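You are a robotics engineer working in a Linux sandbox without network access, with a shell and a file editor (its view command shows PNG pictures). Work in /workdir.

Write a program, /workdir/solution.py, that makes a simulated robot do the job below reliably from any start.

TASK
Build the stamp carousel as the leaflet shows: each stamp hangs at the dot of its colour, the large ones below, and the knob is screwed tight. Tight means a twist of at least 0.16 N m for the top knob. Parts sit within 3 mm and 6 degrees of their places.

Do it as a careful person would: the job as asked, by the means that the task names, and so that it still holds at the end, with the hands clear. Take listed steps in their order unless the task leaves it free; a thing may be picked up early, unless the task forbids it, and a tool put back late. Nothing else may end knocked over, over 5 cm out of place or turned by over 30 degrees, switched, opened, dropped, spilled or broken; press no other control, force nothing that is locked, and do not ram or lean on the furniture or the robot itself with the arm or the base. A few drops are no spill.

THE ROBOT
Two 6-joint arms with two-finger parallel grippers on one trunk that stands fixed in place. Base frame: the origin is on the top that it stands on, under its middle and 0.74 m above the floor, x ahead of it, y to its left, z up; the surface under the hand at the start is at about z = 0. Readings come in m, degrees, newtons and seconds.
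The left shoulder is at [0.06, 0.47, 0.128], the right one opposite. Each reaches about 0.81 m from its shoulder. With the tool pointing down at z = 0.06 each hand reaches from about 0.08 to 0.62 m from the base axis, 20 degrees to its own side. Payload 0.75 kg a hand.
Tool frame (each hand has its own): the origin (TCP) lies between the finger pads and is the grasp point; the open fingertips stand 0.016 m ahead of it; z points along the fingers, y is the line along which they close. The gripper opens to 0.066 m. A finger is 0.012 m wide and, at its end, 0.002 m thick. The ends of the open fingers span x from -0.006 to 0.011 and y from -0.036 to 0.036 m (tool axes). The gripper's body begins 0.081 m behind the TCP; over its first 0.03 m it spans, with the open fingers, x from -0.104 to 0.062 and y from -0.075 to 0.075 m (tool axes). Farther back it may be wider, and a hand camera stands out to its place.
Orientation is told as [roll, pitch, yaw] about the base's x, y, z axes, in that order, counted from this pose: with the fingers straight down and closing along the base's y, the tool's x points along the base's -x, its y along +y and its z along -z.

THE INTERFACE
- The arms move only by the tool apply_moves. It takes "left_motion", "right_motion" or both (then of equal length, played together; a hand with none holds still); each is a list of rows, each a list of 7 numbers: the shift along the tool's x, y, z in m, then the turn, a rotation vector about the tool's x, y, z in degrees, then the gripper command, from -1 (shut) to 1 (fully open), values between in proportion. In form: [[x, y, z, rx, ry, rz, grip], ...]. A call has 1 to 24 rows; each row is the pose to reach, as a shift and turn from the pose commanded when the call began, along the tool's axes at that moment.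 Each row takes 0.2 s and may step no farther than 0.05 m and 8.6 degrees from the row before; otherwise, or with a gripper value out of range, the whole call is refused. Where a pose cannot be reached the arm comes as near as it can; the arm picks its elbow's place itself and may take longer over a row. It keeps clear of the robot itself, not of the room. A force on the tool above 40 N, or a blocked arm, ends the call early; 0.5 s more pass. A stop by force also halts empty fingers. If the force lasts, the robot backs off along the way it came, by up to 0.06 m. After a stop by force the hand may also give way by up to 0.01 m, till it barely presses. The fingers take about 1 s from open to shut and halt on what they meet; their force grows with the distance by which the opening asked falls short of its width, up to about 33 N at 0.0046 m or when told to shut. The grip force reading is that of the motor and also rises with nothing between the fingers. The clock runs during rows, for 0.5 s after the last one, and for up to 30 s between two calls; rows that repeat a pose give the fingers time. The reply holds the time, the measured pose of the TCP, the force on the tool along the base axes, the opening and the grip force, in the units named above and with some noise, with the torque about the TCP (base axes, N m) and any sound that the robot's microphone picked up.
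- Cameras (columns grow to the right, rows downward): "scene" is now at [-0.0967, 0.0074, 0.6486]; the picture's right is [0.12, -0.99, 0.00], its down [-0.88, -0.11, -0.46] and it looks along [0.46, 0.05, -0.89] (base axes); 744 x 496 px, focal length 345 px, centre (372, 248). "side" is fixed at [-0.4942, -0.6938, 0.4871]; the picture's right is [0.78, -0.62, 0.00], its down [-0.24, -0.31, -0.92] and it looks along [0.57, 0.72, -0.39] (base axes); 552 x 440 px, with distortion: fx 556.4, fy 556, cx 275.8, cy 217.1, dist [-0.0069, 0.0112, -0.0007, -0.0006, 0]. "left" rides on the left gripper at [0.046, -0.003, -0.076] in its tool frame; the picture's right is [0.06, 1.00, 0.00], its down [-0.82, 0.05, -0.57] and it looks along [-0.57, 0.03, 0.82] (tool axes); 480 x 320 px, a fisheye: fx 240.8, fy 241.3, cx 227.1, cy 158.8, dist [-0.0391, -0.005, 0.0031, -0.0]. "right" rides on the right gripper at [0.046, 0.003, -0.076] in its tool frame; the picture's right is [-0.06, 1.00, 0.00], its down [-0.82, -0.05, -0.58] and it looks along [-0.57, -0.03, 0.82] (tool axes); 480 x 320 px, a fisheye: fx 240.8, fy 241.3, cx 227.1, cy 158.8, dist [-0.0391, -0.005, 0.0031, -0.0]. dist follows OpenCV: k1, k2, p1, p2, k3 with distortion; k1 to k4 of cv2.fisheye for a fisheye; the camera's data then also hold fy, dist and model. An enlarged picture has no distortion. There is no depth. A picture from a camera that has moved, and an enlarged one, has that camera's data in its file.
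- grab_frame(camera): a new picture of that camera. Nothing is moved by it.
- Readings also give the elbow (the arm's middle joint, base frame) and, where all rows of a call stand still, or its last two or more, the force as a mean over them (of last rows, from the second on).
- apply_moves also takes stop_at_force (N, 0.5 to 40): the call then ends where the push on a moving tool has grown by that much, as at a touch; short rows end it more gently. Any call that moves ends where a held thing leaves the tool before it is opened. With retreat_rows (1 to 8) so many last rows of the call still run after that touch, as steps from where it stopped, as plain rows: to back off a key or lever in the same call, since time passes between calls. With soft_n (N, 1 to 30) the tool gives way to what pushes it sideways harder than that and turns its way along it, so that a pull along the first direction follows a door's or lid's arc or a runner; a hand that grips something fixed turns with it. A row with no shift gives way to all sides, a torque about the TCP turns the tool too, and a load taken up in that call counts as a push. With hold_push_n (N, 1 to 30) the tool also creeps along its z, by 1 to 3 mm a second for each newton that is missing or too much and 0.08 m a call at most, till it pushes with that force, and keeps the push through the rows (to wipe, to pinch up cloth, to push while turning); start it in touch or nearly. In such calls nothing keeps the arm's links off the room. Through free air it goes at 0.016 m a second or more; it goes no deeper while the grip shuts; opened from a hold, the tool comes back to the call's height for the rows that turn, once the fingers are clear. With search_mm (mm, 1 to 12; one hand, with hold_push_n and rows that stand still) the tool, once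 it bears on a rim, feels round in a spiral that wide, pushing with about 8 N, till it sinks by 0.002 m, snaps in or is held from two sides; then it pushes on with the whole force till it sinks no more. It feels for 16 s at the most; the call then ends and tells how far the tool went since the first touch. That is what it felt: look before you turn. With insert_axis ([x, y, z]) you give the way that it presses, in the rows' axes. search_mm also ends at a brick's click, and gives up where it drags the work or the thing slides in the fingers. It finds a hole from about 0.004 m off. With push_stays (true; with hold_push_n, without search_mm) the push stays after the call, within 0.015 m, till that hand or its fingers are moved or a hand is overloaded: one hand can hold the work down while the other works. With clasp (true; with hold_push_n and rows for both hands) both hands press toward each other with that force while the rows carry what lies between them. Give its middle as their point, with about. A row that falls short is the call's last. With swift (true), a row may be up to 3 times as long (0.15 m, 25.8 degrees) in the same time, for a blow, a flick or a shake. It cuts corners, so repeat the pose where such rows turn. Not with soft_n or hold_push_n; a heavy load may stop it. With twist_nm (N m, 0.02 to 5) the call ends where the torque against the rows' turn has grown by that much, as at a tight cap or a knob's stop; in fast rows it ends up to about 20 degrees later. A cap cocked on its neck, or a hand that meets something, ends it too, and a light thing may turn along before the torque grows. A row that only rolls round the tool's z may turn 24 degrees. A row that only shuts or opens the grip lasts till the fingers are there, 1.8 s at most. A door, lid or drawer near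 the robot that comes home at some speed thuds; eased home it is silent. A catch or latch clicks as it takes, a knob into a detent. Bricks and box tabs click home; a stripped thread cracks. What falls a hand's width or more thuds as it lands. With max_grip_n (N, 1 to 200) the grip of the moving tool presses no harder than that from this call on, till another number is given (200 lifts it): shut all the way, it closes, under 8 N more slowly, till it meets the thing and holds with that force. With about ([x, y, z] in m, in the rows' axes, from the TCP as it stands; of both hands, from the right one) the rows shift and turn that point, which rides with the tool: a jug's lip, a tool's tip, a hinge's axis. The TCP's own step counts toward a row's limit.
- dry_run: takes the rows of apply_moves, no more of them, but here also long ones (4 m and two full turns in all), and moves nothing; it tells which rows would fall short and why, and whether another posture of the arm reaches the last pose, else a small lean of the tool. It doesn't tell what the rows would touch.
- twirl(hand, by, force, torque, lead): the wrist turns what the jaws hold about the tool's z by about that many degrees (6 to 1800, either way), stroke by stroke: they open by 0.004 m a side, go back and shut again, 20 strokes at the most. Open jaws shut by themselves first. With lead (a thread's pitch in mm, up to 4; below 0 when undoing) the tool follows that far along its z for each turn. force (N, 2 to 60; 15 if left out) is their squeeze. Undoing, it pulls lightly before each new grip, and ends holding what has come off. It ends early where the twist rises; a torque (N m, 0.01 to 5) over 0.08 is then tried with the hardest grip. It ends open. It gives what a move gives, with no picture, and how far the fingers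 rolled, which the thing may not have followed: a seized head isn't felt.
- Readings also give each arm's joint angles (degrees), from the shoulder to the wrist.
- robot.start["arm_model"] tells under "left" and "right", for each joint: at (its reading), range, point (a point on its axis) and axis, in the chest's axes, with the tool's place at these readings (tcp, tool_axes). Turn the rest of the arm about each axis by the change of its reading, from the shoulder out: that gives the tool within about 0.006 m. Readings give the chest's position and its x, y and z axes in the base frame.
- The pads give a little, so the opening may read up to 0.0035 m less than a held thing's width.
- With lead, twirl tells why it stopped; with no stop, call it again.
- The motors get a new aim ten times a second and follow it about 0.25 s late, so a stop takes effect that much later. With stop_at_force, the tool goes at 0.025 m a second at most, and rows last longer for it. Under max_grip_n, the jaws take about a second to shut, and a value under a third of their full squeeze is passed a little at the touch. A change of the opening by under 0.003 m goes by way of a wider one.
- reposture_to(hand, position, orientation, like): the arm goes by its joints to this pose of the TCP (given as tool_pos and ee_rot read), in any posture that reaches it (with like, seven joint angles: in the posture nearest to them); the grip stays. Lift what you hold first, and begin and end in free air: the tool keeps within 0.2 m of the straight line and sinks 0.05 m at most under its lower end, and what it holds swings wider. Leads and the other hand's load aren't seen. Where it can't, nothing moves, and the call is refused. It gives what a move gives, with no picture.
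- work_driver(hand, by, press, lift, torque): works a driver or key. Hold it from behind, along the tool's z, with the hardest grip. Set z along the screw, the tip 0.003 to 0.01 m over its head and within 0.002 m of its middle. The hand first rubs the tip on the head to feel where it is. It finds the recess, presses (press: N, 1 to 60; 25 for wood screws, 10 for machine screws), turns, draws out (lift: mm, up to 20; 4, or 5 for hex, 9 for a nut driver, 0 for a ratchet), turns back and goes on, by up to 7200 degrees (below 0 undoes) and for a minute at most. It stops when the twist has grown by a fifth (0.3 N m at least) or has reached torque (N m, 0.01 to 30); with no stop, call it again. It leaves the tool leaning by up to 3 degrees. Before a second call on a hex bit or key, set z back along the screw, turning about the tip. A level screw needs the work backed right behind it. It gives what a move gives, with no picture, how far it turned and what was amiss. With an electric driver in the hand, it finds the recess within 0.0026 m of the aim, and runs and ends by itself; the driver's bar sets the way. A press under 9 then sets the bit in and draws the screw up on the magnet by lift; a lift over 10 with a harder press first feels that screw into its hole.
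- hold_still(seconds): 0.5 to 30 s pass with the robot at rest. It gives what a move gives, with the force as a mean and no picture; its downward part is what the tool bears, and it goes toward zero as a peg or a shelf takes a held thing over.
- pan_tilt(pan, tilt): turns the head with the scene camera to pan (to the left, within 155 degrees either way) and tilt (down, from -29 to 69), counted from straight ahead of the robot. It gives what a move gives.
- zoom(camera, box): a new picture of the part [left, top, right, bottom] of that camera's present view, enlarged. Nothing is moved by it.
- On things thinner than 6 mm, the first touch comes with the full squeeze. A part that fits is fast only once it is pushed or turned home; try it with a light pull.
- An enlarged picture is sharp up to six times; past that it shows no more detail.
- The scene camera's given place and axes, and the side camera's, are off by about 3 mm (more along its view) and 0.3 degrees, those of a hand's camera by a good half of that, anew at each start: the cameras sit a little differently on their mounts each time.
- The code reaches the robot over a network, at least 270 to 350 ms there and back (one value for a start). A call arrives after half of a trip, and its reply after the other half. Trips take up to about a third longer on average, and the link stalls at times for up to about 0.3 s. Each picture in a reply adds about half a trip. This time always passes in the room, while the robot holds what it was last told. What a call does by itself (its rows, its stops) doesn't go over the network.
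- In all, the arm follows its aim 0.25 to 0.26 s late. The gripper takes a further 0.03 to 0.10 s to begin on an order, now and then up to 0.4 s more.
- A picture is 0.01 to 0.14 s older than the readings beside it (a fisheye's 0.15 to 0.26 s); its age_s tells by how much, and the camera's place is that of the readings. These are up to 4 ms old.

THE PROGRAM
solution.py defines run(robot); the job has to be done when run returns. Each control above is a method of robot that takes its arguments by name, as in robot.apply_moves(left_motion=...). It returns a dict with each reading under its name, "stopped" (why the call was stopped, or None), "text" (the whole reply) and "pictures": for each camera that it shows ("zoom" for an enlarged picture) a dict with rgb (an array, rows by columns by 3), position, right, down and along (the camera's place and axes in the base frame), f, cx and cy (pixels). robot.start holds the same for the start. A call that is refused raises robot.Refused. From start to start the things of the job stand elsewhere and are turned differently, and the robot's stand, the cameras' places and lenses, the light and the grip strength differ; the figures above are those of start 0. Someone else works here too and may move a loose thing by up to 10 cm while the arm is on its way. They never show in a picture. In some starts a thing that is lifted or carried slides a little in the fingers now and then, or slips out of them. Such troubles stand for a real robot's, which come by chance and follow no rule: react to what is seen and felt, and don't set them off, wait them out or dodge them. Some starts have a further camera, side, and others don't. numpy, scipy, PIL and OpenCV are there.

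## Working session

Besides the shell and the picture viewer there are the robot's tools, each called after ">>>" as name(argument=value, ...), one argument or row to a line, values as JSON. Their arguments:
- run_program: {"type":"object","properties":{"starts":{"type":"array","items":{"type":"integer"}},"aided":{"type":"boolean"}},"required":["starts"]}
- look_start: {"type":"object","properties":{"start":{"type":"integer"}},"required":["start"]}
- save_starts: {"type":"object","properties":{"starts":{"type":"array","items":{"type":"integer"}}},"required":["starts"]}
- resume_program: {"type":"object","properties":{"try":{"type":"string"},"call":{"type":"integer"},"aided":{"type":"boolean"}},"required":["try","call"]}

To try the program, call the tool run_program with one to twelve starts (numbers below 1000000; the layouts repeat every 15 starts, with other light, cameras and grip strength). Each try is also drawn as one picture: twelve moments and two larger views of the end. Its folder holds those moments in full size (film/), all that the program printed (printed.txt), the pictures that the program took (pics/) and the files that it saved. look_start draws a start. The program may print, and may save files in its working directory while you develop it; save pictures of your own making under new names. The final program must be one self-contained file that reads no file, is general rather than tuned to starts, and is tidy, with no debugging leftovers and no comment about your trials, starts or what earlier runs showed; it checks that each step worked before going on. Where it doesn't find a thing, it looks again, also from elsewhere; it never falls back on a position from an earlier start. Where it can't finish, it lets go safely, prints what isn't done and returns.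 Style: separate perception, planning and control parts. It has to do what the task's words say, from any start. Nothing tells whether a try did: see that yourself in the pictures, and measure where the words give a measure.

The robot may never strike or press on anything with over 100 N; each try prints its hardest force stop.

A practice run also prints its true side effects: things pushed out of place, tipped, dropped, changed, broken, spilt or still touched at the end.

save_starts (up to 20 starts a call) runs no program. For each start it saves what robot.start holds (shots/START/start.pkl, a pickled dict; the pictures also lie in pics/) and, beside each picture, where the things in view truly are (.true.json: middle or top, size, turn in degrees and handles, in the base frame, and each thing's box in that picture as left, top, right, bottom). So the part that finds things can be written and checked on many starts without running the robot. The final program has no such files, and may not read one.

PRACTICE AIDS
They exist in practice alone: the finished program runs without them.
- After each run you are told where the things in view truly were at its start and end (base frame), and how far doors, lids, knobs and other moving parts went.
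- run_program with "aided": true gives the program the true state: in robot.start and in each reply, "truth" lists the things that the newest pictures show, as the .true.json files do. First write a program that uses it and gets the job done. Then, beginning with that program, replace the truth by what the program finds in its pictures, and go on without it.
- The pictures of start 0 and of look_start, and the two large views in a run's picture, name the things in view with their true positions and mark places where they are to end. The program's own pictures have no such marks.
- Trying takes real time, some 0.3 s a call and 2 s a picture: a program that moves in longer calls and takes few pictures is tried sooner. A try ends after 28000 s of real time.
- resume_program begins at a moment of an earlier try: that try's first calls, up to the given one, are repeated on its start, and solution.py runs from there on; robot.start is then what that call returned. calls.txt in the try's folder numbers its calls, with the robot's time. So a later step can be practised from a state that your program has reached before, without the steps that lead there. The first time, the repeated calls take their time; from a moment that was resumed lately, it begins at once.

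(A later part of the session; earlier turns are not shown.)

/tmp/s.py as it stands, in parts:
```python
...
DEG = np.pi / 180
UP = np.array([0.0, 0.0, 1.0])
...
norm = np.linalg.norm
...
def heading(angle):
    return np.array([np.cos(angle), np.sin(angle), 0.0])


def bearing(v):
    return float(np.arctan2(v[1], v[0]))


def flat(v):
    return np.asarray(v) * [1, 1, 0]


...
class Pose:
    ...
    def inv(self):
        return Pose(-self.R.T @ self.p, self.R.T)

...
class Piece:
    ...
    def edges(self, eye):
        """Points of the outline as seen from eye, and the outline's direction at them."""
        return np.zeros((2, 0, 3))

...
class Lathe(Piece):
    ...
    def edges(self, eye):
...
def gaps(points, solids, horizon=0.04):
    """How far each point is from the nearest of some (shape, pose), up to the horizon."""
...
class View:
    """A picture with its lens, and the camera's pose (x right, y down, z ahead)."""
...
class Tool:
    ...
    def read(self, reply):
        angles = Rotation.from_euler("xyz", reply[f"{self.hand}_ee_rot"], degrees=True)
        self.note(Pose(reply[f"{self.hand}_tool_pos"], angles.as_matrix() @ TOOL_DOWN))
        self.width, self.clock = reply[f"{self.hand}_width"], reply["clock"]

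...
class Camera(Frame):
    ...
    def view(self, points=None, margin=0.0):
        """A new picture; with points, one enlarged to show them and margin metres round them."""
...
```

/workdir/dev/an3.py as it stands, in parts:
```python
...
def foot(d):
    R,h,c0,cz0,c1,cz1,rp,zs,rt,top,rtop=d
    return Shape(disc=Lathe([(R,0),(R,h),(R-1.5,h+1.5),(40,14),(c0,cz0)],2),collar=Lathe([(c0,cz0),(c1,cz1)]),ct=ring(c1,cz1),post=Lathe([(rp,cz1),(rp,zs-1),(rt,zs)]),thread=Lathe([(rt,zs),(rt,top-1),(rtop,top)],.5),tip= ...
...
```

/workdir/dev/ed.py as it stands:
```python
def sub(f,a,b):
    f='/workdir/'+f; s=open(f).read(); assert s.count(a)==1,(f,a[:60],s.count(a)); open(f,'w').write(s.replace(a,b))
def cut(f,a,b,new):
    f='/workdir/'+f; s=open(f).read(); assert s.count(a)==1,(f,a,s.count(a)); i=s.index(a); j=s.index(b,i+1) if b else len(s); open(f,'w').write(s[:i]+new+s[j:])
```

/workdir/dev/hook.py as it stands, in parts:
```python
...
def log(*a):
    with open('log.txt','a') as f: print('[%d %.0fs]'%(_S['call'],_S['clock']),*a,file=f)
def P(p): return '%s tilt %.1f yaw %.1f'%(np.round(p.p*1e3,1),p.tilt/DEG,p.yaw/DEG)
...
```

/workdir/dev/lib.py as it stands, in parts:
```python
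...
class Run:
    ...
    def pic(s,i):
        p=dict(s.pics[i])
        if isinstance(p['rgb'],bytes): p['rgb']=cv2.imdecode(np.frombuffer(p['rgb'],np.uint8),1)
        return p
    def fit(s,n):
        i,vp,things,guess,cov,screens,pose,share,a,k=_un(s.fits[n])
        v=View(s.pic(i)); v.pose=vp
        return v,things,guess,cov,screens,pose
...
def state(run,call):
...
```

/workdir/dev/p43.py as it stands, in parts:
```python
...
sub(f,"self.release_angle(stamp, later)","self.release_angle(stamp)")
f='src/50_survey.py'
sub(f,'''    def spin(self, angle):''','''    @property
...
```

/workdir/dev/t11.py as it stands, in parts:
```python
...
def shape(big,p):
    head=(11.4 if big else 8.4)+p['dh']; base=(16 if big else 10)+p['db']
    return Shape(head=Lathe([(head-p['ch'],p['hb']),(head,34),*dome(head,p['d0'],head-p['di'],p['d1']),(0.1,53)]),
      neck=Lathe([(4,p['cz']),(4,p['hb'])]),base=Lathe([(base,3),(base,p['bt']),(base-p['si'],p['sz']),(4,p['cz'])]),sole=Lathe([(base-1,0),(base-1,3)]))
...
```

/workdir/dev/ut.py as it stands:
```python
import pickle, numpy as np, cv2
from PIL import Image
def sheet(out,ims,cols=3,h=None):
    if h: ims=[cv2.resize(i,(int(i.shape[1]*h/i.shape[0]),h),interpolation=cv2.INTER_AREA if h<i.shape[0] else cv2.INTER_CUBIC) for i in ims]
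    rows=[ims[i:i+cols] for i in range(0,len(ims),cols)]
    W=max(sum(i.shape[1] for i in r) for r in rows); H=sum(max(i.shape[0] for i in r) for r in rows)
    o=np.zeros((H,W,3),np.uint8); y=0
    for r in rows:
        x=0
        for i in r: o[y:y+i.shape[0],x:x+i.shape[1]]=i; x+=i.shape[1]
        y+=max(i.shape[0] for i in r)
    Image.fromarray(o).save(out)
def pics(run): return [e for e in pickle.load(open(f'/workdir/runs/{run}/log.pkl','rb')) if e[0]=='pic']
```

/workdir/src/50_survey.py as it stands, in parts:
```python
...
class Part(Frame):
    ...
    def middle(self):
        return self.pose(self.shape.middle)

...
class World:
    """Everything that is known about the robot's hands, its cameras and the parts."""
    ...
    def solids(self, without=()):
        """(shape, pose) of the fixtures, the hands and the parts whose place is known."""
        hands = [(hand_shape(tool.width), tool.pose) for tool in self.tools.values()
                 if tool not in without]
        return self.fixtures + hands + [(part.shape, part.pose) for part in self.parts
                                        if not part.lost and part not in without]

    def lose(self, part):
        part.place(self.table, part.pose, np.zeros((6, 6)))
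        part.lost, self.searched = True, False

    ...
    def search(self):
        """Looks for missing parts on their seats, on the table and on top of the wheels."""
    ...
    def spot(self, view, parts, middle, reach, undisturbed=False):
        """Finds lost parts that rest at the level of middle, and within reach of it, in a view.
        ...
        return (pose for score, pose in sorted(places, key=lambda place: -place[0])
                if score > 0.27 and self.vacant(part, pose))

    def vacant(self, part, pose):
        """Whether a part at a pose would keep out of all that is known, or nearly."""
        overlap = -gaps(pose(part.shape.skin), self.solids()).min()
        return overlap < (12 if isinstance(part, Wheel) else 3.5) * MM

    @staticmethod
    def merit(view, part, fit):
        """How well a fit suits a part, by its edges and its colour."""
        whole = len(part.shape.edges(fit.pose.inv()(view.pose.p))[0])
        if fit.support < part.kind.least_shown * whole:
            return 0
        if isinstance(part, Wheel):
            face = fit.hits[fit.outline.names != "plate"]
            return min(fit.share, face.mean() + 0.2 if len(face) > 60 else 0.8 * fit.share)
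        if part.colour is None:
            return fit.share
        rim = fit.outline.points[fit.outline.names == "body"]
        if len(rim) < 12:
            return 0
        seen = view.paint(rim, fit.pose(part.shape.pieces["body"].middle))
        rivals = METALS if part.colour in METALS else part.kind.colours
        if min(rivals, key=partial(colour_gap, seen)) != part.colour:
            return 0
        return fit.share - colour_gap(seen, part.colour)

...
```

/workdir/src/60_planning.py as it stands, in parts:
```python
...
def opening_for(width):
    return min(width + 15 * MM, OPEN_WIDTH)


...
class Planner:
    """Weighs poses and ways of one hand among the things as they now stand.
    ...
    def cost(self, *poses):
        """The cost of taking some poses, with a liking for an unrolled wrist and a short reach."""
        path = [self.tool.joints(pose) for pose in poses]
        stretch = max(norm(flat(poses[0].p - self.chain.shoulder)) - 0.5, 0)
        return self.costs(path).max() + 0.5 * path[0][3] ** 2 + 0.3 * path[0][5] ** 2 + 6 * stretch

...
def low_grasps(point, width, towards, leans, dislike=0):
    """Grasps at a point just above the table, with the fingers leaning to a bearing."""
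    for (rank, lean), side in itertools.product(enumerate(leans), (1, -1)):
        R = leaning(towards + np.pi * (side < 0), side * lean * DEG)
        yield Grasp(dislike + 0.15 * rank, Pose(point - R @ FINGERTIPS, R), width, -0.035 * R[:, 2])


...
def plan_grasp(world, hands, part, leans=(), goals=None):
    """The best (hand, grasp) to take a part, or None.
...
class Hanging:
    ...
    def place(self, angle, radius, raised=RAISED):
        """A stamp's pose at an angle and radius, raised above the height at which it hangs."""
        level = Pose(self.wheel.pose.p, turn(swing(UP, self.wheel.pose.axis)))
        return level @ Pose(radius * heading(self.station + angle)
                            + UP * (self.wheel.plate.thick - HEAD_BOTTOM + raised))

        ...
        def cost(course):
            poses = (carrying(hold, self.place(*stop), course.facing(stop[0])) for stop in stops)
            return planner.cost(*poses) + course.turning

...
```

View /workdir/pics/a.png

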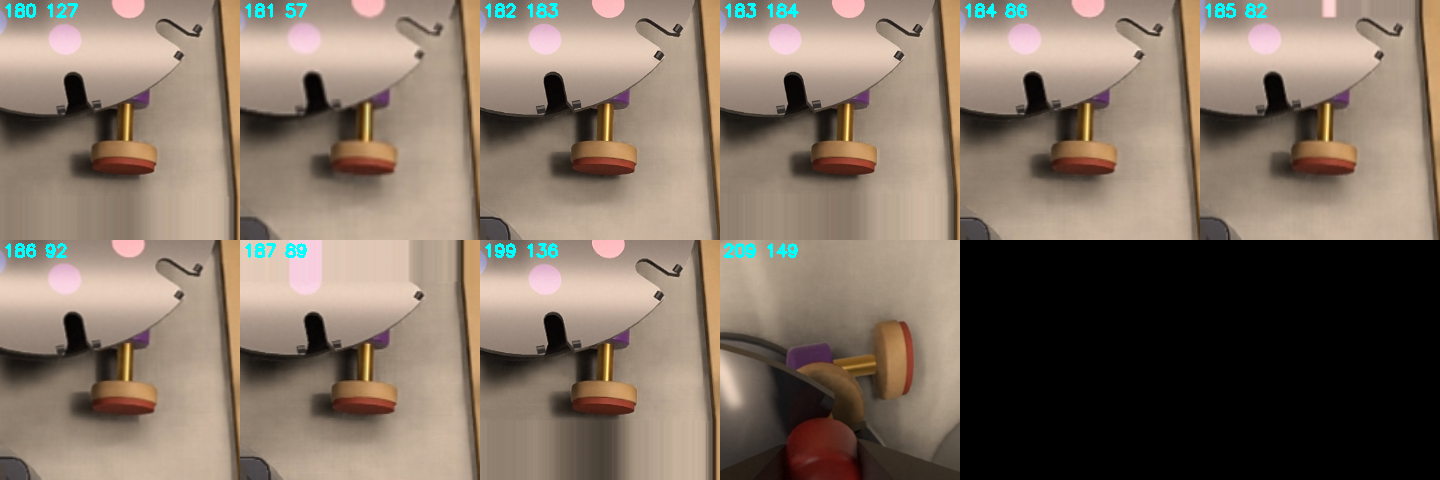

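```bash
cd /workdir/dev && cp -r ../src ../old/src9 && cat > t34.py <<'E'
from lib import *
import time
from multiprocessing import Pool
def plan(j,part):
    w=j.world; h=j.handler
    p=plan_grasp(w,h.arms,part,(*part.kind.leans,25,45,-25),h.spots)
    if p: return 'R'
    return 's' if plan_grasp(w,h.arms,part) else '-'
def one(a):
    run,call,wh,col,seed=a; R=Run(run); j=state(R,call); w=j.world; part=[s for s in w.wheels[wh].stamps if s.colour==col][0]
    rng=np.random.default_rng(seed); out=[]
    while len(out)<40:
        p=w.foot.pose.p+rng.uniform(.06,.14)*heading(rng.uniform(-200,20)*DEG); p[2]=0
        pose=part.kind.toppled[rng.integers(30)]; pose=pose+(p-flat(pose(part.shape.middle)))
        w.lose(part)
        if gaps(pose(part.shape.skin),w.solids()).min()<0: continue
        part.place(w.table,pose,np.zeros((6,6))); part.lost=False
        out.append((norm(flat(part.middle-w.foot.pose.p)),'s' if plan_grasp(w,j.handler.arms,part) else plan(j,part)))
    return run,''.join(x for _,x in sorted(out)),[int(r*1e3) for r,x in sorted(out) if x=='-']
t=time.time()
with Pool(2) as P:
    for x in P.imap(one,[('044_start5',627,1,'red',1),('044_start9',251,0,'purple',2)]): print(*x)
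print(time.time()-t)
E
python3 t34.py; grep -h "found .* stamp" ../runs/0[1-4]*/log.txt | grep -E "tilt (8|9|10)[0-9]\." | wc -l
```

```text
044_start5 ---ssss-s----s-sss-ss-sssssss-sss-ssssss [72, 76, 84, 91, 93, 100, 100, 106, 111, 114, 117, 121, 124]
044_start9 --ssss--ssssssss-ssssss-sssssssss-s-ssss [80, 80, 91, 92, 104, 113, 131, 132]
31.262380361557007
51
```

```bash
cd /workdir/dev && cat > t35.py <<'E'
src=open('t34.py').read()
import sys
pre='''
import lib
OPT=sys.argv[1]
def shifting_grasps(part):
    towards=bearing(part.pose.axis); leans=(0, 20, -20, 35, -35, 50, -50)+((10,-10,60,-60) if 'l' in OPT else ())
    for name, piece in part.shape.pieces.items():
        if name in ("body", "base"):
            for off in (0,25,-25) if 'y' in OPT else (0,):
                yield from low_grasps(part.pose(piece.middle), 2 * piece.r.max(), towards+off*DEG, leans, abs(off)/25)
        if name=='base' and 't' in OPT:
            for g in low_grasps(part.pose(UP*.0065), .013, towards+np.pi/2, leans, 2):
                g.pose=g.pose+g.pose.axis*-.009; yield g
    yield from low_grasps(part.middle, 2 * part.shape.middle[2], towards + np.pi / 2, leans, 2)
lib.shifting_grasps=shifting_grasps
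'''
exec(src.replace('def plan(',pre+'def plan(',1))
E
for o in l y t lyt; do echo $o; python3 t35.py $o; done
```

```text
l
044_start5 ---ssss-s----s-sss-ss-sssssss-sss-ssssss [72, 76, 84, 91, 93, 100, 100, 106, 111, 114, 117, 121, 124]
044_start9 s-ssss--ssssssss-ssssss-sssssssss-s-ssss [80, 91, 92, 104, 113, 131, 132]
47.85362958908081
y
044_start5 ---ssss-s-s--s-sss-ss-sssssss-sss-ssssss [72, 76, 84, 91, 93, 100, 106, 111, 114, 117, 121, 124]
044_start9 --ssss--sssssssssssssss-ssssssssssssssss [80, 80, 91, 92, 113]
67.86138129234314
t
044_start5 ---ssss-s-s--sssss-ss-sssssss-sss-ssssss [72, 76, 84, 91, 93, 100, 106, 114, 117, 121, 124]
044_start9 s-sssss-ssssssss-sssssssssssssssssssssss [80, 92, 104]
35.59528064727783
lyt
044_start5 ---ssss-s-s--sssss-ss-sssssss-sss-ssssss [72, 76, 84, 91, 93, 100, 106, 114, 117, 121, 124]
044_start9 s-sssss-ssssssssssssssssssssssssssssssss [80, 92]
114.92031574249268
```

```bash
cd /workdir/dev && cat > t36.py <<'E'
import glob,re,numpy as np,cv2
im=np.full((600,900,3),255,np.uint8); px=lambda x,y:(int(300-y*1.2),int(450-x*1.2))
cv2.circle(im,px(0,0),64,(0,0,0)); cv2.circle(im,px(150,0),98,(0,0,0)); cv2.circle(im,px(60,-470),130,(0,0,0)); cv2.line(im,px(-75,300),px(-75,-500),(0,0,0)); cv2.rectangle(im,px(245,-125),px(-20,-370),(0,0,0))
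n=0;H=[]
for f in sorted(glob.glob('/workdir/runs/0*/log.txt')):
    L=open(f).read()
    for m in re.finditer(r'INJECT (\w+ (\w+) stamp) \[([^\]]*)\]',L):
        a=np.array(m[3].split(),float); g=re.search(r'found %s fit \d+ \S+ \[([^\]]*)\] tilt (\S+)'%m[1],L[m.end():])
        col=(200,0,0) if m[2]=='large' else (0,150,0)
        if g:
            b=np.array(g[1].split(),float); cv2.line(im,px(*a[:2]),px(*b[:2]),(200,200,200)); cv2.circle(im,px(*b[:2]),4,col,-1 if float(g[2])>40 else 1); H.append((m[2],a[2],np.linalg.norm((a-b)[:2]),float(g[2])>40))
        else: cv2.drawMarker(im,px(*a[:2]),(0,0,255)); H.append((m[2],a[2],-1,True))
cv2.imwrite('/workdir/pics/a.png',im)
for k in('large','small'): print(k,[(int(h),int(d),'T'*t) for kk,h,d,t in sorted(H) if kk==k])
E
python3 t36.py
```

```text
large [(28, 1, ''), (28, 3, ''), (28, 3, ''), (29, 2, ''), (29, 15, 'T'), (29, 0, ''), (29, 2, ''), (29, 2, ''), (29, 3, ''), (29, 3, ''), (29, -1, 'T'), (29, 2, ''), (29, 3, ''), (29, 4, ''), (29, 3, ''), (30, 1, ''), (30, 2, ''), (33, 3, ''), (37, 122, 'T'), (38, 4, ''), (39, 1, ''), (41, 18, 'T'), (42, 2, ''), (43, 3, ''), (43, 2, ''), (59, 39, 'T'), (59, -1, 'T'), (60, 21, 'T'), (61, 4, ''), (61, 23, 'T'), (61, 2, ''), (63, 11, 'T'), (66, 50, 'T'), (67, 31, 'T'), (67, 35, 'T'), (68, -1, 'T'), (73, 42, 'T'), (77, 1, ''), (77, 3, ''), (82, 1, ''), (84, 61, 'T'), (101, 24, 'T'), (115, -1, 'T')]
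small [(29, 2, ''), (29, 3, ''), (29, 1, ''), (29, 3, ''), (60, 0, ''), (64, 1, ''), (70, 3, ''), (72, 2, ''), (85, 2, ''), (132, 36, 'T'), (137, 17, 'T'), (137, 71, 'T'), (137, 44, 'T'), (137, -1, 'T'), (139, 3, ''), (152, 125, 'T'), (152, 20, 'T'), (153, -1, 'T')]
```

View /workdir/pics/a.png

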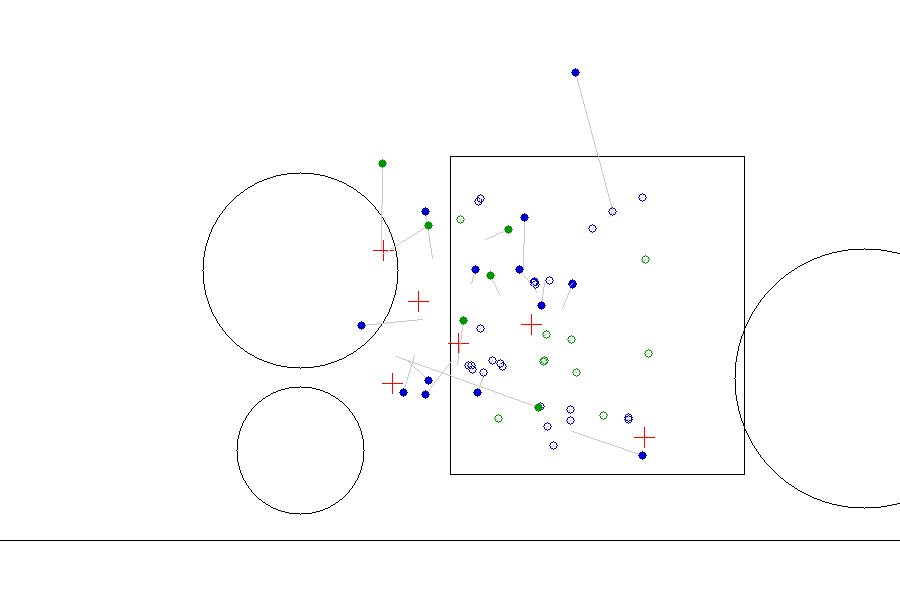

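```bash
cd /workdir/dev && cat > p45.py <<'E'
from ed import *
f='src/50_survey.py'
cut(f,"    @staticmethod\n    def merit(","        if isinstance(part, Wheel):\n            face",'''    def merit(self, view, part, fit):
        """How well a fit suits a part, by its edges and, as far as that shows, by its colour."""
        whole = part.shape.edges(fit.pose.inv()(view.pose.p))[2]
        if fit.support < part.kind.least_shown * len(whole):
            return 0
''')
sub(f,'''        if len(rim) < 12:
            return 0
''','''        if len(rim) < max(12, 0.4 * np.sum(whole == "body")):
            alike = [other for other in self.missing if other.kind is part.kind]
            return fit.share - 0.2 if alike == [part] else 0
''')
E
python3 p45.py; cat > t37.py <<'E'
from lib import *
import lib,time
R=Run('044_start9'); j=state(R,177); w=j.world; part=[s for s in w.large_wheel.stamps if s.colour=='purple'][0]
for t in w.tools.values(): t.read(R.calls[179][2])
for k in (184,186):
    w.lose(part); v=View(R.pic(k),w.overhead); v.pose=w.overhead.pose
    m0=World.merit; L=[]
    def m(v,p,f): r=m0(w,v,p,f); L.append((round(float(r),2),round(float(f.share),2),int(f.support),np.round(f.pose(p.shape.middle)*1e3).tolist())); return r
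    w.merit=m
    w.spot(v,[part],np.array([.11,0,.004]),.16); print(k,part.lost,part.middle*1e3,sorted(L)[-3:])
cases=[(j,part)]
R=Run('044_start5'); j=state(R,627); cases.append((j,[s for s in j.world.small_wheel.stamps if s.colour=='red'][0]))
src=open('t35.py').read(); pre=src[src.index("def shifting"):src.index("'''\nexec")]
for j,part in cases:
  for OPT in ('','l','y','t','ly','lyt'):
    exec(pre); p=plan_grasp(j.world,j.handler.arms,part)
    print(OPT,p and (p[0],p[1].width,180-p[1].pose.tilt/DEG,Planner(j.world,p[0],opening_for(p[1].width),ignoring=[part],margin=.008).cost(*p[1].poses)))
E
python3 t37.py
```

```text
184 True [ 56.84 -59.79  77.7 ] [(0.0, 1.0, 17, [220.0, -114.0, 17.0])]
186 True [ 56.84 -59.79  77.7 ] [(0.0, 0.3, 9, [261.0, -17.0, 16.0]), (0.0, 0.74, 14, [258.0, -7.0, 17.0]), (0.0, 0.81, 22, [256.0, -7.0, 18.0])]
 None
l None
y None
t None
ly None
lyt None
 None
l None
y ('right', np.float64(0.02), 0.0, np.float64(6.622917427533265))
t ('right', 0.013, 35.0, np.float64(5.375959464347789))
ly ('right', np.float64(0.02), 10.000000000000028, np.float64(4.951061922137756))
lyt ('right', np.float64(0.02), 10.000000000000028, np.float64(4.951061922137756))
```

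```bash
cd /workdir && ls && wc -l src/*.py && diff -r src old/src9 && cat dev/t35.py && cat dev/t37.py
```

```text
__pycache__
dev
mk
mont.py
old
pics
runs
shots
solution.py
src
start0
   138 src/10_geometry.py
    51 src/20_chain.py
   212 src/30_shapes.py
   168 src/35_parts.py
   230 src/40_views.py
   164 src/45_belief.py
   423 src/50_survey.py
   387 src/60_planning.py
   175 src/70_arm.py
   241 src/75_handling.py
   304 src/80_steps.py
   116 src/90_job.py
  2609 total
diff -r src/50_survey.py old/src9/50_survey.py
395,398c395,399
<     def merit(self, view, part, fit):
<         """How well a fit suits a part, by its edges and, as far as that shows, by its colour."""
<         whole = part.shape.edges(fit.pose.inv()(view.pose.p))[2]
<         if fit.support < part.kind.least_shown * len(whole):
---
>     @staticmethod
>     def merit(view, part, fit):
>         """How well a fit suits a part, by its edges and its colour."""
>         whole = len(part.shape.edges(fit.pose.inv()(view.pose.p))[0])
>         if fit.support < part.kind.least_shown * whole:
406,408c407,408
<         if len(rim) < max(12, 0.4 * np.sum(whole == "body")):
<             alike = [other for other in self.missing if other.kind is part.kind]
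<             return fit.share - 0.2 if alike == [part] else 0
---
>         if len(rim) < 12:
>             return 0
```

```bash
cd /workdir && cat dev/t35.py; echo ------; cat dev/t37.py; echo -----; grep -n "^def \|^class \|    def " src/60_planning.py src/50_survey.py
```

```text
src=open('t34.py').read()
import sys
pre='''
import lib
OPT=sys.argv[1]
def shifting_grasps(part):
    towards=bearing(part.pose.axis); leans=(0, 20, -20, 35, -35, 50, -50)+((10,-10,60,-60) if 'l' in OPT else ())
    for name, piece in part.shape.pieces.items():
        if name in ("body", "base"):
            for off in (0,25,-25) if 'y' in OPT else (0,):
                yield from low_grasps(part.pose(piece.middle), 2 * piece.r.max(), towards+off*DEG, leans, abs(off)/25)
        if name=='base' and 't' in OPT:
            for g in low_grasps(part.pose(UP*.0065), .013, towards+np.pi/2, leans, 2):
                g.pose=g.pose+g.pose.axis*-.009; yield g
    yield from low_grasps(part.middle, 2 * part.shape.middle[2], towards + np.pi / 2, leans, 2)
lib.shifting_grasps=shifting_grasps
'''
exec(src.replace('def plan(',pre+'def plan(',1))
------
from lib import *
import lib,time
R=Run('044_start9'); j=state(R,177); w=j.world; part=[s for s in w.large_wheel.stamps if s.colour=='purple'][0]
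for t in w.tools.values(): t.read(R.calls[179][2])
for k in (184,186):
    w.lose(part); v=View(R.pic(k),w.overhead); v.pose=w.overhead.pose
    m0=World.merit; L=[]
    def m(v,p,f): r=m0(w,v,p,f); L.append((round(float(r),2),round(float(f.share),2),int(f.support),np.round(f.pose(p.shape.middle)*1e3).tolist())); return r
    w.merit=m
    w.spot(v,[part],np.array([.11,0,.004]),.16); print(k,part.lost,part.middle*1e3,sorted(L)[-3:])
cases=[(j,part)]
R=Run('044_start5'); j=state(R,627); cases.append((j,[s for s in j.world.small_wheel.stamps if s.colour=='red'][0]))
src=open('t35.py').read(); pre=src[src.index("def shifting"):src.index("'''\nexec")]
for j,part in cases:
  for OPT in ('','l','y','t','ly','lyt'):
    exec(pre); p=plan_grasp(j.world,j.handler.arms,part)
    print(OPT,p and (p[0],p[1].width,180-p[1].pose.tilt/DEG,Planner(j.world,p[0],opening_for(p[1].width),ignoring=[part],margin=.008).cost(*p[1].poses)))
-----
src/60_planning.py:13:def opening_for(width):
src/60_planning.py:17:def carrying(hold, place, towards):
src/60_planning.py:24:def joint_steps(chain, a, b, pitch, angle):
src/60_planning.py:30:class Planner:
src/60_planning.py:41:    def __init__(self, world, hand, width=None, load=None, hold=None, ignoring=(), margin=0.012):
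src/60_planning.py:52:    def facing(self, point):
src/60_planning.py:55:    def bearings(self, point):
src/60_planning.py:58:    def strain(self, q):
src/60_planning.py:66:    def clearances(self, path):
src/60_planning.py:76:    def costs(self, path):
src/60_planning.py:84:    def cost(self, *poses):
src/60_planning.py:90:    def best_facing(self, *places):
src/60_planning.py:95:    def best_goal(self, goals):
src/60_planning.py:104:    def route(self, goal):
src/60_planning.py:106:        def lifted(pose):
src/60_planning.py:112:        def length(a, b):
src/60_planning.py:115:        def leg(a, b):
src/60_planning.py:134:class Grasp:
src/60_planning.py:147:    def poised(self):
src/60_planning.py:151:    def poses(self):
src/60_planning.py:155:def standing_grasps(part, facing, leans):
src/60_planning.py:165:def low_grasps(point, width, towards, leans, dislike=0):
src/60_planning.py:172:def righting_grasps(kind, pose):
src/60_planning.py:178:def shifting_grasps(part):
src/60_planning.py:187:def rim_grasps(plate, pose, level):
src/60_planning.py:198:def hanging_by_rim(plate, hold):
src/60_planning.py:203:def plan_laying(world, wheel, spots):
src/60_planning.py:218:def plan_grasp(world, hands, part, leans=(), goals=None):
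src/60_planning.py:226:    def planner(hand, width):
src/60_planning.py:248:def resting_place(world, part, opening, spots):
src/60_planning.py:268:def lookouts(world, hand, point):
src/60_planning.py:279:class Course:
src/60_planning.py:289:    def facing(self, angle):
src/60_planning.py:293:class Hanging:
src/60_planning.py:305:    def __init__(self, world, hand, wheel):
src/60_planning.py:311:    def angle(self, stamp):
src/60_planning.py:315:    def place(self, angle, radius, raised=RAISED):
src/60_planning.py:321:    def crowding(self, stamp, *radii):
src/60_planning.py:329:    def by_turns(self, stamp, crowding, arc):
src/60_planning.py:334:    def entering(self, stamp):
src/60_planning.py:340:    def taking_and_leaving(self, stamp):
src/60_planning.py:346:    def efforts(self, due):
src/60_planning.py:361:    def release_angle(self, stamp):
src/60_planning.py:370:    def course(self, stamp, hold):
src/60_planning.py:372:        def cost(course):
src/50_survey.py:6:def likely_places(view, shape, stance, middle, reach, count):
src/50_survey.py:32:class Part(Frame):
src/50_survey.py:35:    def __init__(self, table, kind, bearer=None, colour=None):
src/50_survey.py:43:    def loose(self):
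src/50_survey.py:47:    def held(self):
src/50_survey.py:51:    def fitted(self):
src/50_survey.py:55:    def standing(self):
src/50_survey.py:59:    def middle(self):
src/50_survey.py:63:    def skin(self):
src/50_survey.py:67:    def handle(self):
src/50_survey.py:72:    def seat(self):
src/50_survey.py:79:    def misfit(self):
src/50_survey.py:83:    def sway(self, shift, angle):
src/50_survey.py:88:    def turn_over(self):
src/50_survey.py:94:class Wheel(Part):
src/50_survey.py:97:    def __init__(self, table, kind, bearer, stamp_kind):
src/50_survey.py:104:    def slot(self, stamp):
src/50_survey.py:108:    def hook(self, stamp):
src/50_survey.py:112:    def holds(self, stamp):
src/50_survey.py:118:    def due(self):
src/50_survey.py:121:    def spin(self, angle):
src/50_survey.py:125:    def read_dots(self, view, outline):
src/50_survey.py:144:class World:
src/50_survey.py:152:    def __init__(self, robot):
src/50_survey.py:172:    def clock(self):
src/50_survey.py:175:    def solids(self, without=()):
src/50_survey.py:182:    def lose(self, part):
src/50_survey.py:187:    def missing(self):
src/50_survey.py:192:    def screens(self, view, middle, size, without=()):
src/50_survey.py:204:    def relate(self, view, frames, origin, size):
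src/50_survey.py:212:    def accept(self, view, frames, fit, size):
src/50_survey.py:220:    def sight(self, view, *parts, slack=None, least=0.55):
src/50_survey.py:243:    def match(self, view, part, pose, cov, without=()):
src/50_survey.py:248:    def best_turn(self, view, wheel, pose, cov):
src/50_survey.py:253:    def unseen(self, parts):
src/50_survey.py:259:    def sight_wheel(self, view, wheel):
src/50_survey.py:266:    def measure_creep(self, wheel):
src/50_survey.py:275:    def review_carousel(self):
src/50_survey.py:290:    def sight_fingers(self, hand):
src/50_survey.py:303:    def find_leaflet(self, view):
src/50_survey.py:310:    def search_table(self, undisturbed=False):
src/50_survey.py:319:    def search(self):
src/50_survey.py:334:    def spot(self, view, parts, middle, reach, undisturbed=False):
src/50_survey.py:356:    def spot_fallen(self, view, wheel, middle, reach):
src/50_survey.py:375:    def fits(self, view, alike, stances, middle, reach, give):
src/50_survey.py:385:    def promising(self, part, places):
src/50_survey.py:390:    def vacant(self, part, pose):
src/50_survey.py:395:    def merit(self, view, part, fit):
src/50_survey.py:415:    def enter(self, view, part, fit, cov):
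```

```bash
cd /workdir && sed -n 1,31p src/50_survey.py; sed -n 300,423p src/50_survey.py; sed -n 134,278p src/60_planning.py
```

```text
# =============================================================================
# Perception: finding parts on the table
# =============================================================================


def likely_places(view, shape, stance, middle, reach, count):
    """The poses, shifted from stance to within reach of middle, that lie best on the edges."""
    pitch, cell = max(2 * MM, shape.size / 25 if shape.size < 0.2 else 4 * MM), 40
    cells = int(np.ceil(2 * reach / (pitch * cell)))
    ticks = (np.arange(cells * cell) - (cells * cell - 1) / 2) * pitch
    grid = flat(middle) + np.dstack([*np.meshgrid(ticks, ticks), np.zeros((len(ticks),) * 2)])
    blur = max(1.0, 0.6 * pitch * view.focal[0] / norm(middle - view.pose.p))
    field = cv2.GaussianBlur(view.ridges, (0, 0), blur) * blur * 2.5
    field[[0, -1]] = field[:, [0, -1]] = 0
    score = np.zeros(grid.shape[:2], np.float32)
    for row, column in itertools.product(range(0, len(ticks), cell), repeat=2):
        window = np.s_[row:row + cell, column:column + cell]
        centre = grid[window].mean((0, 1))
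        outline = Outline(view, [(shape, stance + centre)])
        if len(outline) < 30:
            continue
        chosen = np.linspace(0, len(outline) - 1, 60).astype(int)
        pixels = view.project(outline.points[chosen, None] + (grid[window] - centre).reshape(-1, 3))
        nx, ny = outline.normals[chosen].T
        match = np.einsum("nmk,kn->nm", sample(field, pixels), [nx * nx - ny * ny, 2 * nx * ny])
        score[window] = np.clip(match, 0, 0.8).mean(0).reshape(cell, cell)
    peaks = score >= cv2.dilate(score, np.ones((9, 9)))
    peaks &= (abs(grid - flat(middle)) < reach).all(2)
    return [(score[peaks][k], stance + grid[peaks][k]) for k in np.argsort(-score[peaks])[:count]]



    # -- finding parts that may be anywhere

    def find_leaflet(self, view):
        """Finds the leaflet roughly, so that the hands can keep off it."""
        score, pose = max((place for stance in LEAFLET.stances for place in likely_places(
            view, LEAFLET.shape, stance, np.array([0.36, 0, 0]), 0.24, 1)), key=lambda p: p[0])
        self.leaflet.place(self.table, pose, np.zeros((6, 6)))
        self.leaflet.lost = score < 0.36

    def search_table(self, undisturbed=False):
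        """Looks over the table for the missing parts, tile by tile."""
        tiles = list(self.TILES)
        while tiles and self.missing:
            tiles.sort(key=lambda tile: 0 if undisturbed else norm(tile - self.missing[0].pose.p))
            middle = tiles.pop(0) + UP * BOARD_TOP * (1 if undisturbed else 0.5)
            view = self.overhead.view(middle + UP * 0.022, self.TILE + 0.01)
            self.spot(view, self.missing, middle, self.TILE, undisturbed)

    def search(self):
        """Looks for missing parts on their seats, on the table and on top of the wheels."""
        self.searched = True
        for part in self.missing:
            if part.bearer and not part.bearer.lost and norm(part.misfit[:2]) < 0.1:
                self.spot(self.overhead.view(part.seat(part.shape.skin), 0.02), [part],
                          part.seat.p, 0.006, undisturbed=True)
                if not part.lost:
                    part.attach(part.bearer)
        self.search_table()
        for wheel in self.wheels:
            if wheel.fitted and self.missing:
                self.spot(self.overhead.view(wheel.skin, 0.03), self.missing,
                          wheel.pose(UP * wheel.plate.thick), wheel.plate.radius + 0.02)

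    def spot(self, view, parts, middle, reach, undisturbed=False):
        """Finds lost parts that rest at the level of middle, and within reach of it, in a view.

        Undisturbed parts stand at just that level; others may lie, and be a little higher or lower.
        """
        for wheel in self.wheels:
            if wheel in parts and not undisturbed:
                self.spot_fallen(view, wheel, middle, reach)
        for toppled in (False,) if undisturbed else (False, True):
            finds = []
            for kind in dict.fromkeys(part.kind for part in parts if part.lost):
                alike = [part for part in parts if part.lost and part.kind is kind]
                level, give = (0, 0.3) if kind is FOOT else (middle[2], 0.5 if undisturbed else 5)
                stances = [s + UP * level for s in (kind.toppled if toppled else kind.stances)]
                cov = spread([100, 100, give], [0.4 * give, 0.4 * give, 10 * (len(stances) > 1)])
                finds += [(self.merit(view, part, fit), part, fit, cov)
                          for fit in self.fits(view, alike, stances, middle, reach, give)
                          for part in alike]
            for merit, part, fit, cov in sorted(finds, key=lambda find: -find[0]):
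                if merit > self.LEAST_MERIT and part.lost and self.vacant(part, fit.pose):
                    self.enter(view, part, fit, cov)

    def spot_fallen(self, view, wheel, middle, reach):
        """Finds a wheel that may lean on something or be upside down; at first as a plain disc."""
        radius, thick = wheel.plate.radius, wheel.plate.thick
        blank = Shape(disc=Lathe([(radius / MM, 0), (radius / MM, thick / MM)], 2))
        places = [place for stance in propped(radius) for place in likely_places(
            view, blank, stance + UP * middle[2], middle, reach, 4)]
        poses = list(self.promising(wheel, places))
        for _ in range(3):
            near = [pose for pose in poses if norm(flat(pose.p - poses[0].p)) < 0.03]
            poses = [pose for pose in poses if pose not in near]
            discs = [fit_pose(view, [(blank, Pose())], pose, spread([4, 4, 8], 5), tries=1)
                     for pose in near[:8]]
            fits = [self.best_turn(view, wheel, disc.pose @ side, spread([2, 2, 4], 3))
                    for disc in sorted(discs, key=lambda disc: -disc.support)[:2]
                    for side in (Pose(), upside_down(thick)) if disc.share > 0.35]
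            best = max(fits, key=partial(self.merit, view, wheel), default=None)
            if best and self.merit(view, wheel, best) > self.LEAST_MERIT:
                return self.enter(view, wheel, best, spread([100, 100, 8], [4, 4, 10]))

    def fits(self, view, alike, stances, middle, reach, give):
        """Fits of parts of one kind at their likeliest places in a view."""
        shape, count = alike[0].shape, len(alike) + 3 + len(stances) // 4
        places = [place for stance in stances
                  for place in likely_places(view, shape, stance, middle, reach, 16)]
        angle = min(2.5 * MM / shape.size / DEG, 5)
        cov = spread([1.5, 1.5, 2], np.maximum([angle / 3, angle / 3, angle], 0.7 * give))
        return [self.match(view, alike[0], pose, cov)
                for pose in itertools.islice(self.promising(alike[0], places), count)]

    def promising(self, part, places):
        """Of some (score, pose), the poses that are worth a fit, the best first."""
        return (pose for score, pose in sorted(places, key=lambda place: -place[0])
                if score > 0.27 and self.vacant(part, pose))

    def vacant(self, part, pose):
        """Whether a part at a pose would keep out of all that is known, or nearly."""
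        overlap = -gaps(pose(part.shape.skin), self.solids()).min()
        return overlap < (12 if isinstance(part, Wheel) else 3.5) * MM

    def merit(self, view, part, fit):
        """How well a fit suits a part, by its edges and, as far as that shows, by its colour."""
        whole = part.shape.edges(fit.pose.inv()(view.pose.p))[2]
        if fit.support < part.kind.least_shown * len(whole):
            return 0
        if isinstance(part, Wheel):
            face = fit.hits[fit.outline.names != "plate"]
            return min(fit.share, face.mean() + 0.2 if len(face) > 60 else 0.8 * fit.share)
        if part.colour is None:
            return fit.share
        rim = fit.outline.points[fit.outline.names == "body"]
        if len(rim) < max(12, 0.4 * np.sum(whole == "body")):
            alike = [other for other in self.missing if other.kind is part.kind]
            return fit.share - 0.2 if alike == [part] else 0
        seen = view.paint(rim, fit.pose(part.shape.pieces["body"].middle))
        rivals = METALS if part.colour in METALS else part.kind.colours
        if min(rivals, key=partial(colour_gap, seen)) != part.colour:
            return 0
        return fit.share - colour_gap(seen, part.colour)

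    def enter(self, view, part, fit, cov):
        """Takes a part as found."""
        part.place(self.table, fit.guess, cov)
        part.lost = False
        self.accept(view, [part], fit, part.shape.size)
        if isinstance(part, Wheel):
            part.read_dots(view, fit.outline)


class Grasp:
    """A way to take a part: the tool's pose, the width between the jaws, and the way off.

    A part that is taken by its rim swings in line with the fingers on the way to the pose swung.
    """

    dislike: float
    pose: Pose
    width: float
    way_off: np.ndarray
    swung: Pose = None

    @property
    def poised(self):
        return self.pose + self.way_off

    @property
    def poses(self):
        return filter(None, (self.pose, self.poised, self.swung))


def standing_grasps(part, facing, leans):
    """Ways to take a standing part by its handle."""
    lean_to, kind = turn(swing(UP, part.pose.axis)), part.kind
    for (rank, lean), yaw in itertools.product(enumerate(leans), range(-165, 166, 15)):
        R = lean_to @ leaning(facing + yaw * DEG, lean * DEG)
        for dislike, pad in ((0, kind.pad), (1.2, kind.pad + [3 * MM, 0, 0])):
            yield Grasp(dislike + 0.15 * rank, Pose(part.handle - R @ pad, R),
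                        kind.grip_width * MM, HOVER)


def low_grasps(point, width, towards, leans, dislike=0):
    """Grasps at a point just above the table, with the fingers leaning to a bearing."""
    for (rank, lean), side in itertools.product(enumerate(leans), (1, -1)):
        R = leaning(towards + np.pi * (side < 0), side * lean * DEG)
        yield Grasp(dislike + 0.15 * rank, Pose(point - R @ FINGERTIPS, R), width, -0.035 * R[:, 2])


def righting_grasps(kind, pose):
    """Ways to take a part that lies at a pose such that it can be stood up."""
    return low_grasps(pose(UP * kind.grip_height * MM), kind.grip_width * MM, bearing(-pose.axis),
                      (42, 52, 34, 26))


def shifting_grasps(part):
    """Ways to take a lying part across a thick piece or by its ends, only to lay it elsewhere."""
    towards, leans = bearing(part.pose.axis), (0, 20, -20, 35, -35, 50, -50)
    for name, piece in part.shape.pieces.items():
        if name in ("body", "base"):
            yield from low_grasps(part.pose(piece.middle), 2 * piece.r.max(), towards, leans)
    yield from low_grasps(part.middle, 2 * part.shape.middle[2], towards + np.pi / 2, leans, 2)


def rim_grasps(plate, pose, level):
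    """Ways to get a finger under a plate's rim, and to tip it up till its far rim is at a level."""
    for k, share, roll in itertools.product(range(plate.slots), (0.3, 0.5, 0.7), (90, -90)):
        out = heading(2 * np.pi * (k + share) / plate.slots)
        R = leaning(bearing(pose.R @ -out), 43 * DEG) @ turn(UP * roll * DEG)
        tool = Pose(pose((plate.radius - 9 * MM) * out + UP * plate.thick / 2) - R @ FINGERTIPS, R)
        far = flat(pose(-plate.radius * out)) + UP * level
        yield Grasp(abs(share - 0.5) - 3 * pose.R[2] @ out, tool, RIM_WIDTH, -0.035 * tool.axis,
                    Pose(far - R @ (FINGERTIPS + UP * (2 * plate.radius - 16 * MM)), R))


def hanging_by_rim(plate, hold):
    """A plate's pose in the tool once it has swung from hold into line with the fingers."""
    return hold.turned(swing(hold(UP * plate.thick / 2) - FINGERTIPS, UP), FINGERTIPS)


def plan_laying(world, wheel, spots):
    """The rim grasp in which to leave a wheel, hub up, that is held by its rim."""
    hand, opening = wheel.parent.hand, opening_for(RIM_WIDTH)
    laden = Planner(world, hand, opening, wheel)
    bare = Planner(world, hand, opening, ignoring=[wheel], margin=0.008)
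    choices = []
    for _, spot in spots:
        place = Pose(spot + UP * RIM_HEIGHT)
        crowding = UNFIT * (1 - gaps(place(wheel.shape.skin), bare.solids, 0.02).min() / 0.02)
        choices += [(crowding + bare.cost(g.pose) + laden.cost(g.swung + HOVER), g)
                    for g in rim_grasps(wheel.plate, place, spot[2])
                    if (g.pose @ wheel.local).axis[2] > 0]
    return min(choices, key=lambda choice: choice[0])[1]


def plan_grasp(world, hands, part, leans=(), goals=None):
    """The best (hand, grasp) to take a part, or None.

    Goals are (dislike, point); the part must then be fit to be stood at one of them.
    """
    tools, options, onward = list(world.tools.values()), [], {}

    @cache
    def planner(hand, width):
        return Planner(world, hand, opening_for(width), ignoring=[part, *tools], margin=0.008)

    for hand in hands:
        facing = bearing(part.handle - world.tools[hand].chain.shoulder)
        grasps = (standing_grasps(part, facing, leans) if part.standing else
                  rim_grasps(part.plate, part.pose, part.skin[:, 2].min())
                  if isinstance(part, Wheel) else
                  righting_grasps(part.kind, part.pose) if goals else shifting_grasps(part))
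        options += [(g.dislike + planner(hand, g.width).cost(*g.poses), hand, g) for g in grasps]
    best, least = None, UNFIT
    for cost, hand, grasp in sorted(options, key=lambda option: option[0]):
        hold = grasp.pose.inv() @ part.pose
        alike = (hand, *hold.p.round(3))
        if cost < least and goals and alike not in onward:
            laden = Planner(world, hand, opening_for(grasp.width), part, hold, tools)
            onward[alike] = laden.best_goal(goals)[0]
        if cost + onward.get(alike, 0) < least:
            best, least = (hand, grasp), cost + onward.get(alike, 0)
    return best


def resting_place(world, part, opening, spots):
    """The pose in which to put down a held part: standing, or else lying fit to be righted."""
    laden = Planner(world, part.parent.hand, opening, part)
    rooms = gaps(np.array([spot + UP * 0.02 for _, spot in spots]), laden.solids)
    spots = [(dislike + norm(spot - part.pose.p) + 3 * UNFIT * (room < 0.025), spot)
             for (dislike, spot), room in zip(spots, rooms)]
    cost, towards, spot = laden.best_goal(spots)
    if cost < UNFIT or part.standing:
        return carrying(part.local, Pose(spot), towards) @ part.local
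    bare = Planner(world, part.parent.hand, opening_for(part.kind.grip_width * MM), ignoring=[part])
    places = []
    for (dislike, spot), yaw in itertools.product(spots, upright(*range(0, 360, 30))):
        skin = yaw(part.skin)
        place = yaw @ part.pose + (spot - flat(yaw(part.middle)) - UP * skin[:, 2].min())
        pose, again = place @ part.local.inv(), next(righting_grasps(part.kind, place))
        places.append((dislike + laden.cost(pose, pose + HOVER)
                       + 0.3 * min(bare.cost(*again.poses), UNFIT), place))
    return min(places, key=lambda choice: choice[0])[1]


def lookouts(world, hand, point):
    """Poses from which a hand's camera sees a point on the table from different sides."""
    planner = Planner(world, hand, margin=0.025)
    for side in (0, 50, -50):
        towards = planner.facing(point) + side * DEG
        poses = (Pose(flat(point) - back * heading(towards) + UP * height, leaning(towards, 0))
                 for back, height in ((0.06, 0.1), (0.1, 0.11), (0.1, 0.17), (0.12, 0.23)))
        yield from itertools.islice((pose for pose in poses if planner.cost(pose) < 3), 1)


@dataclass
```

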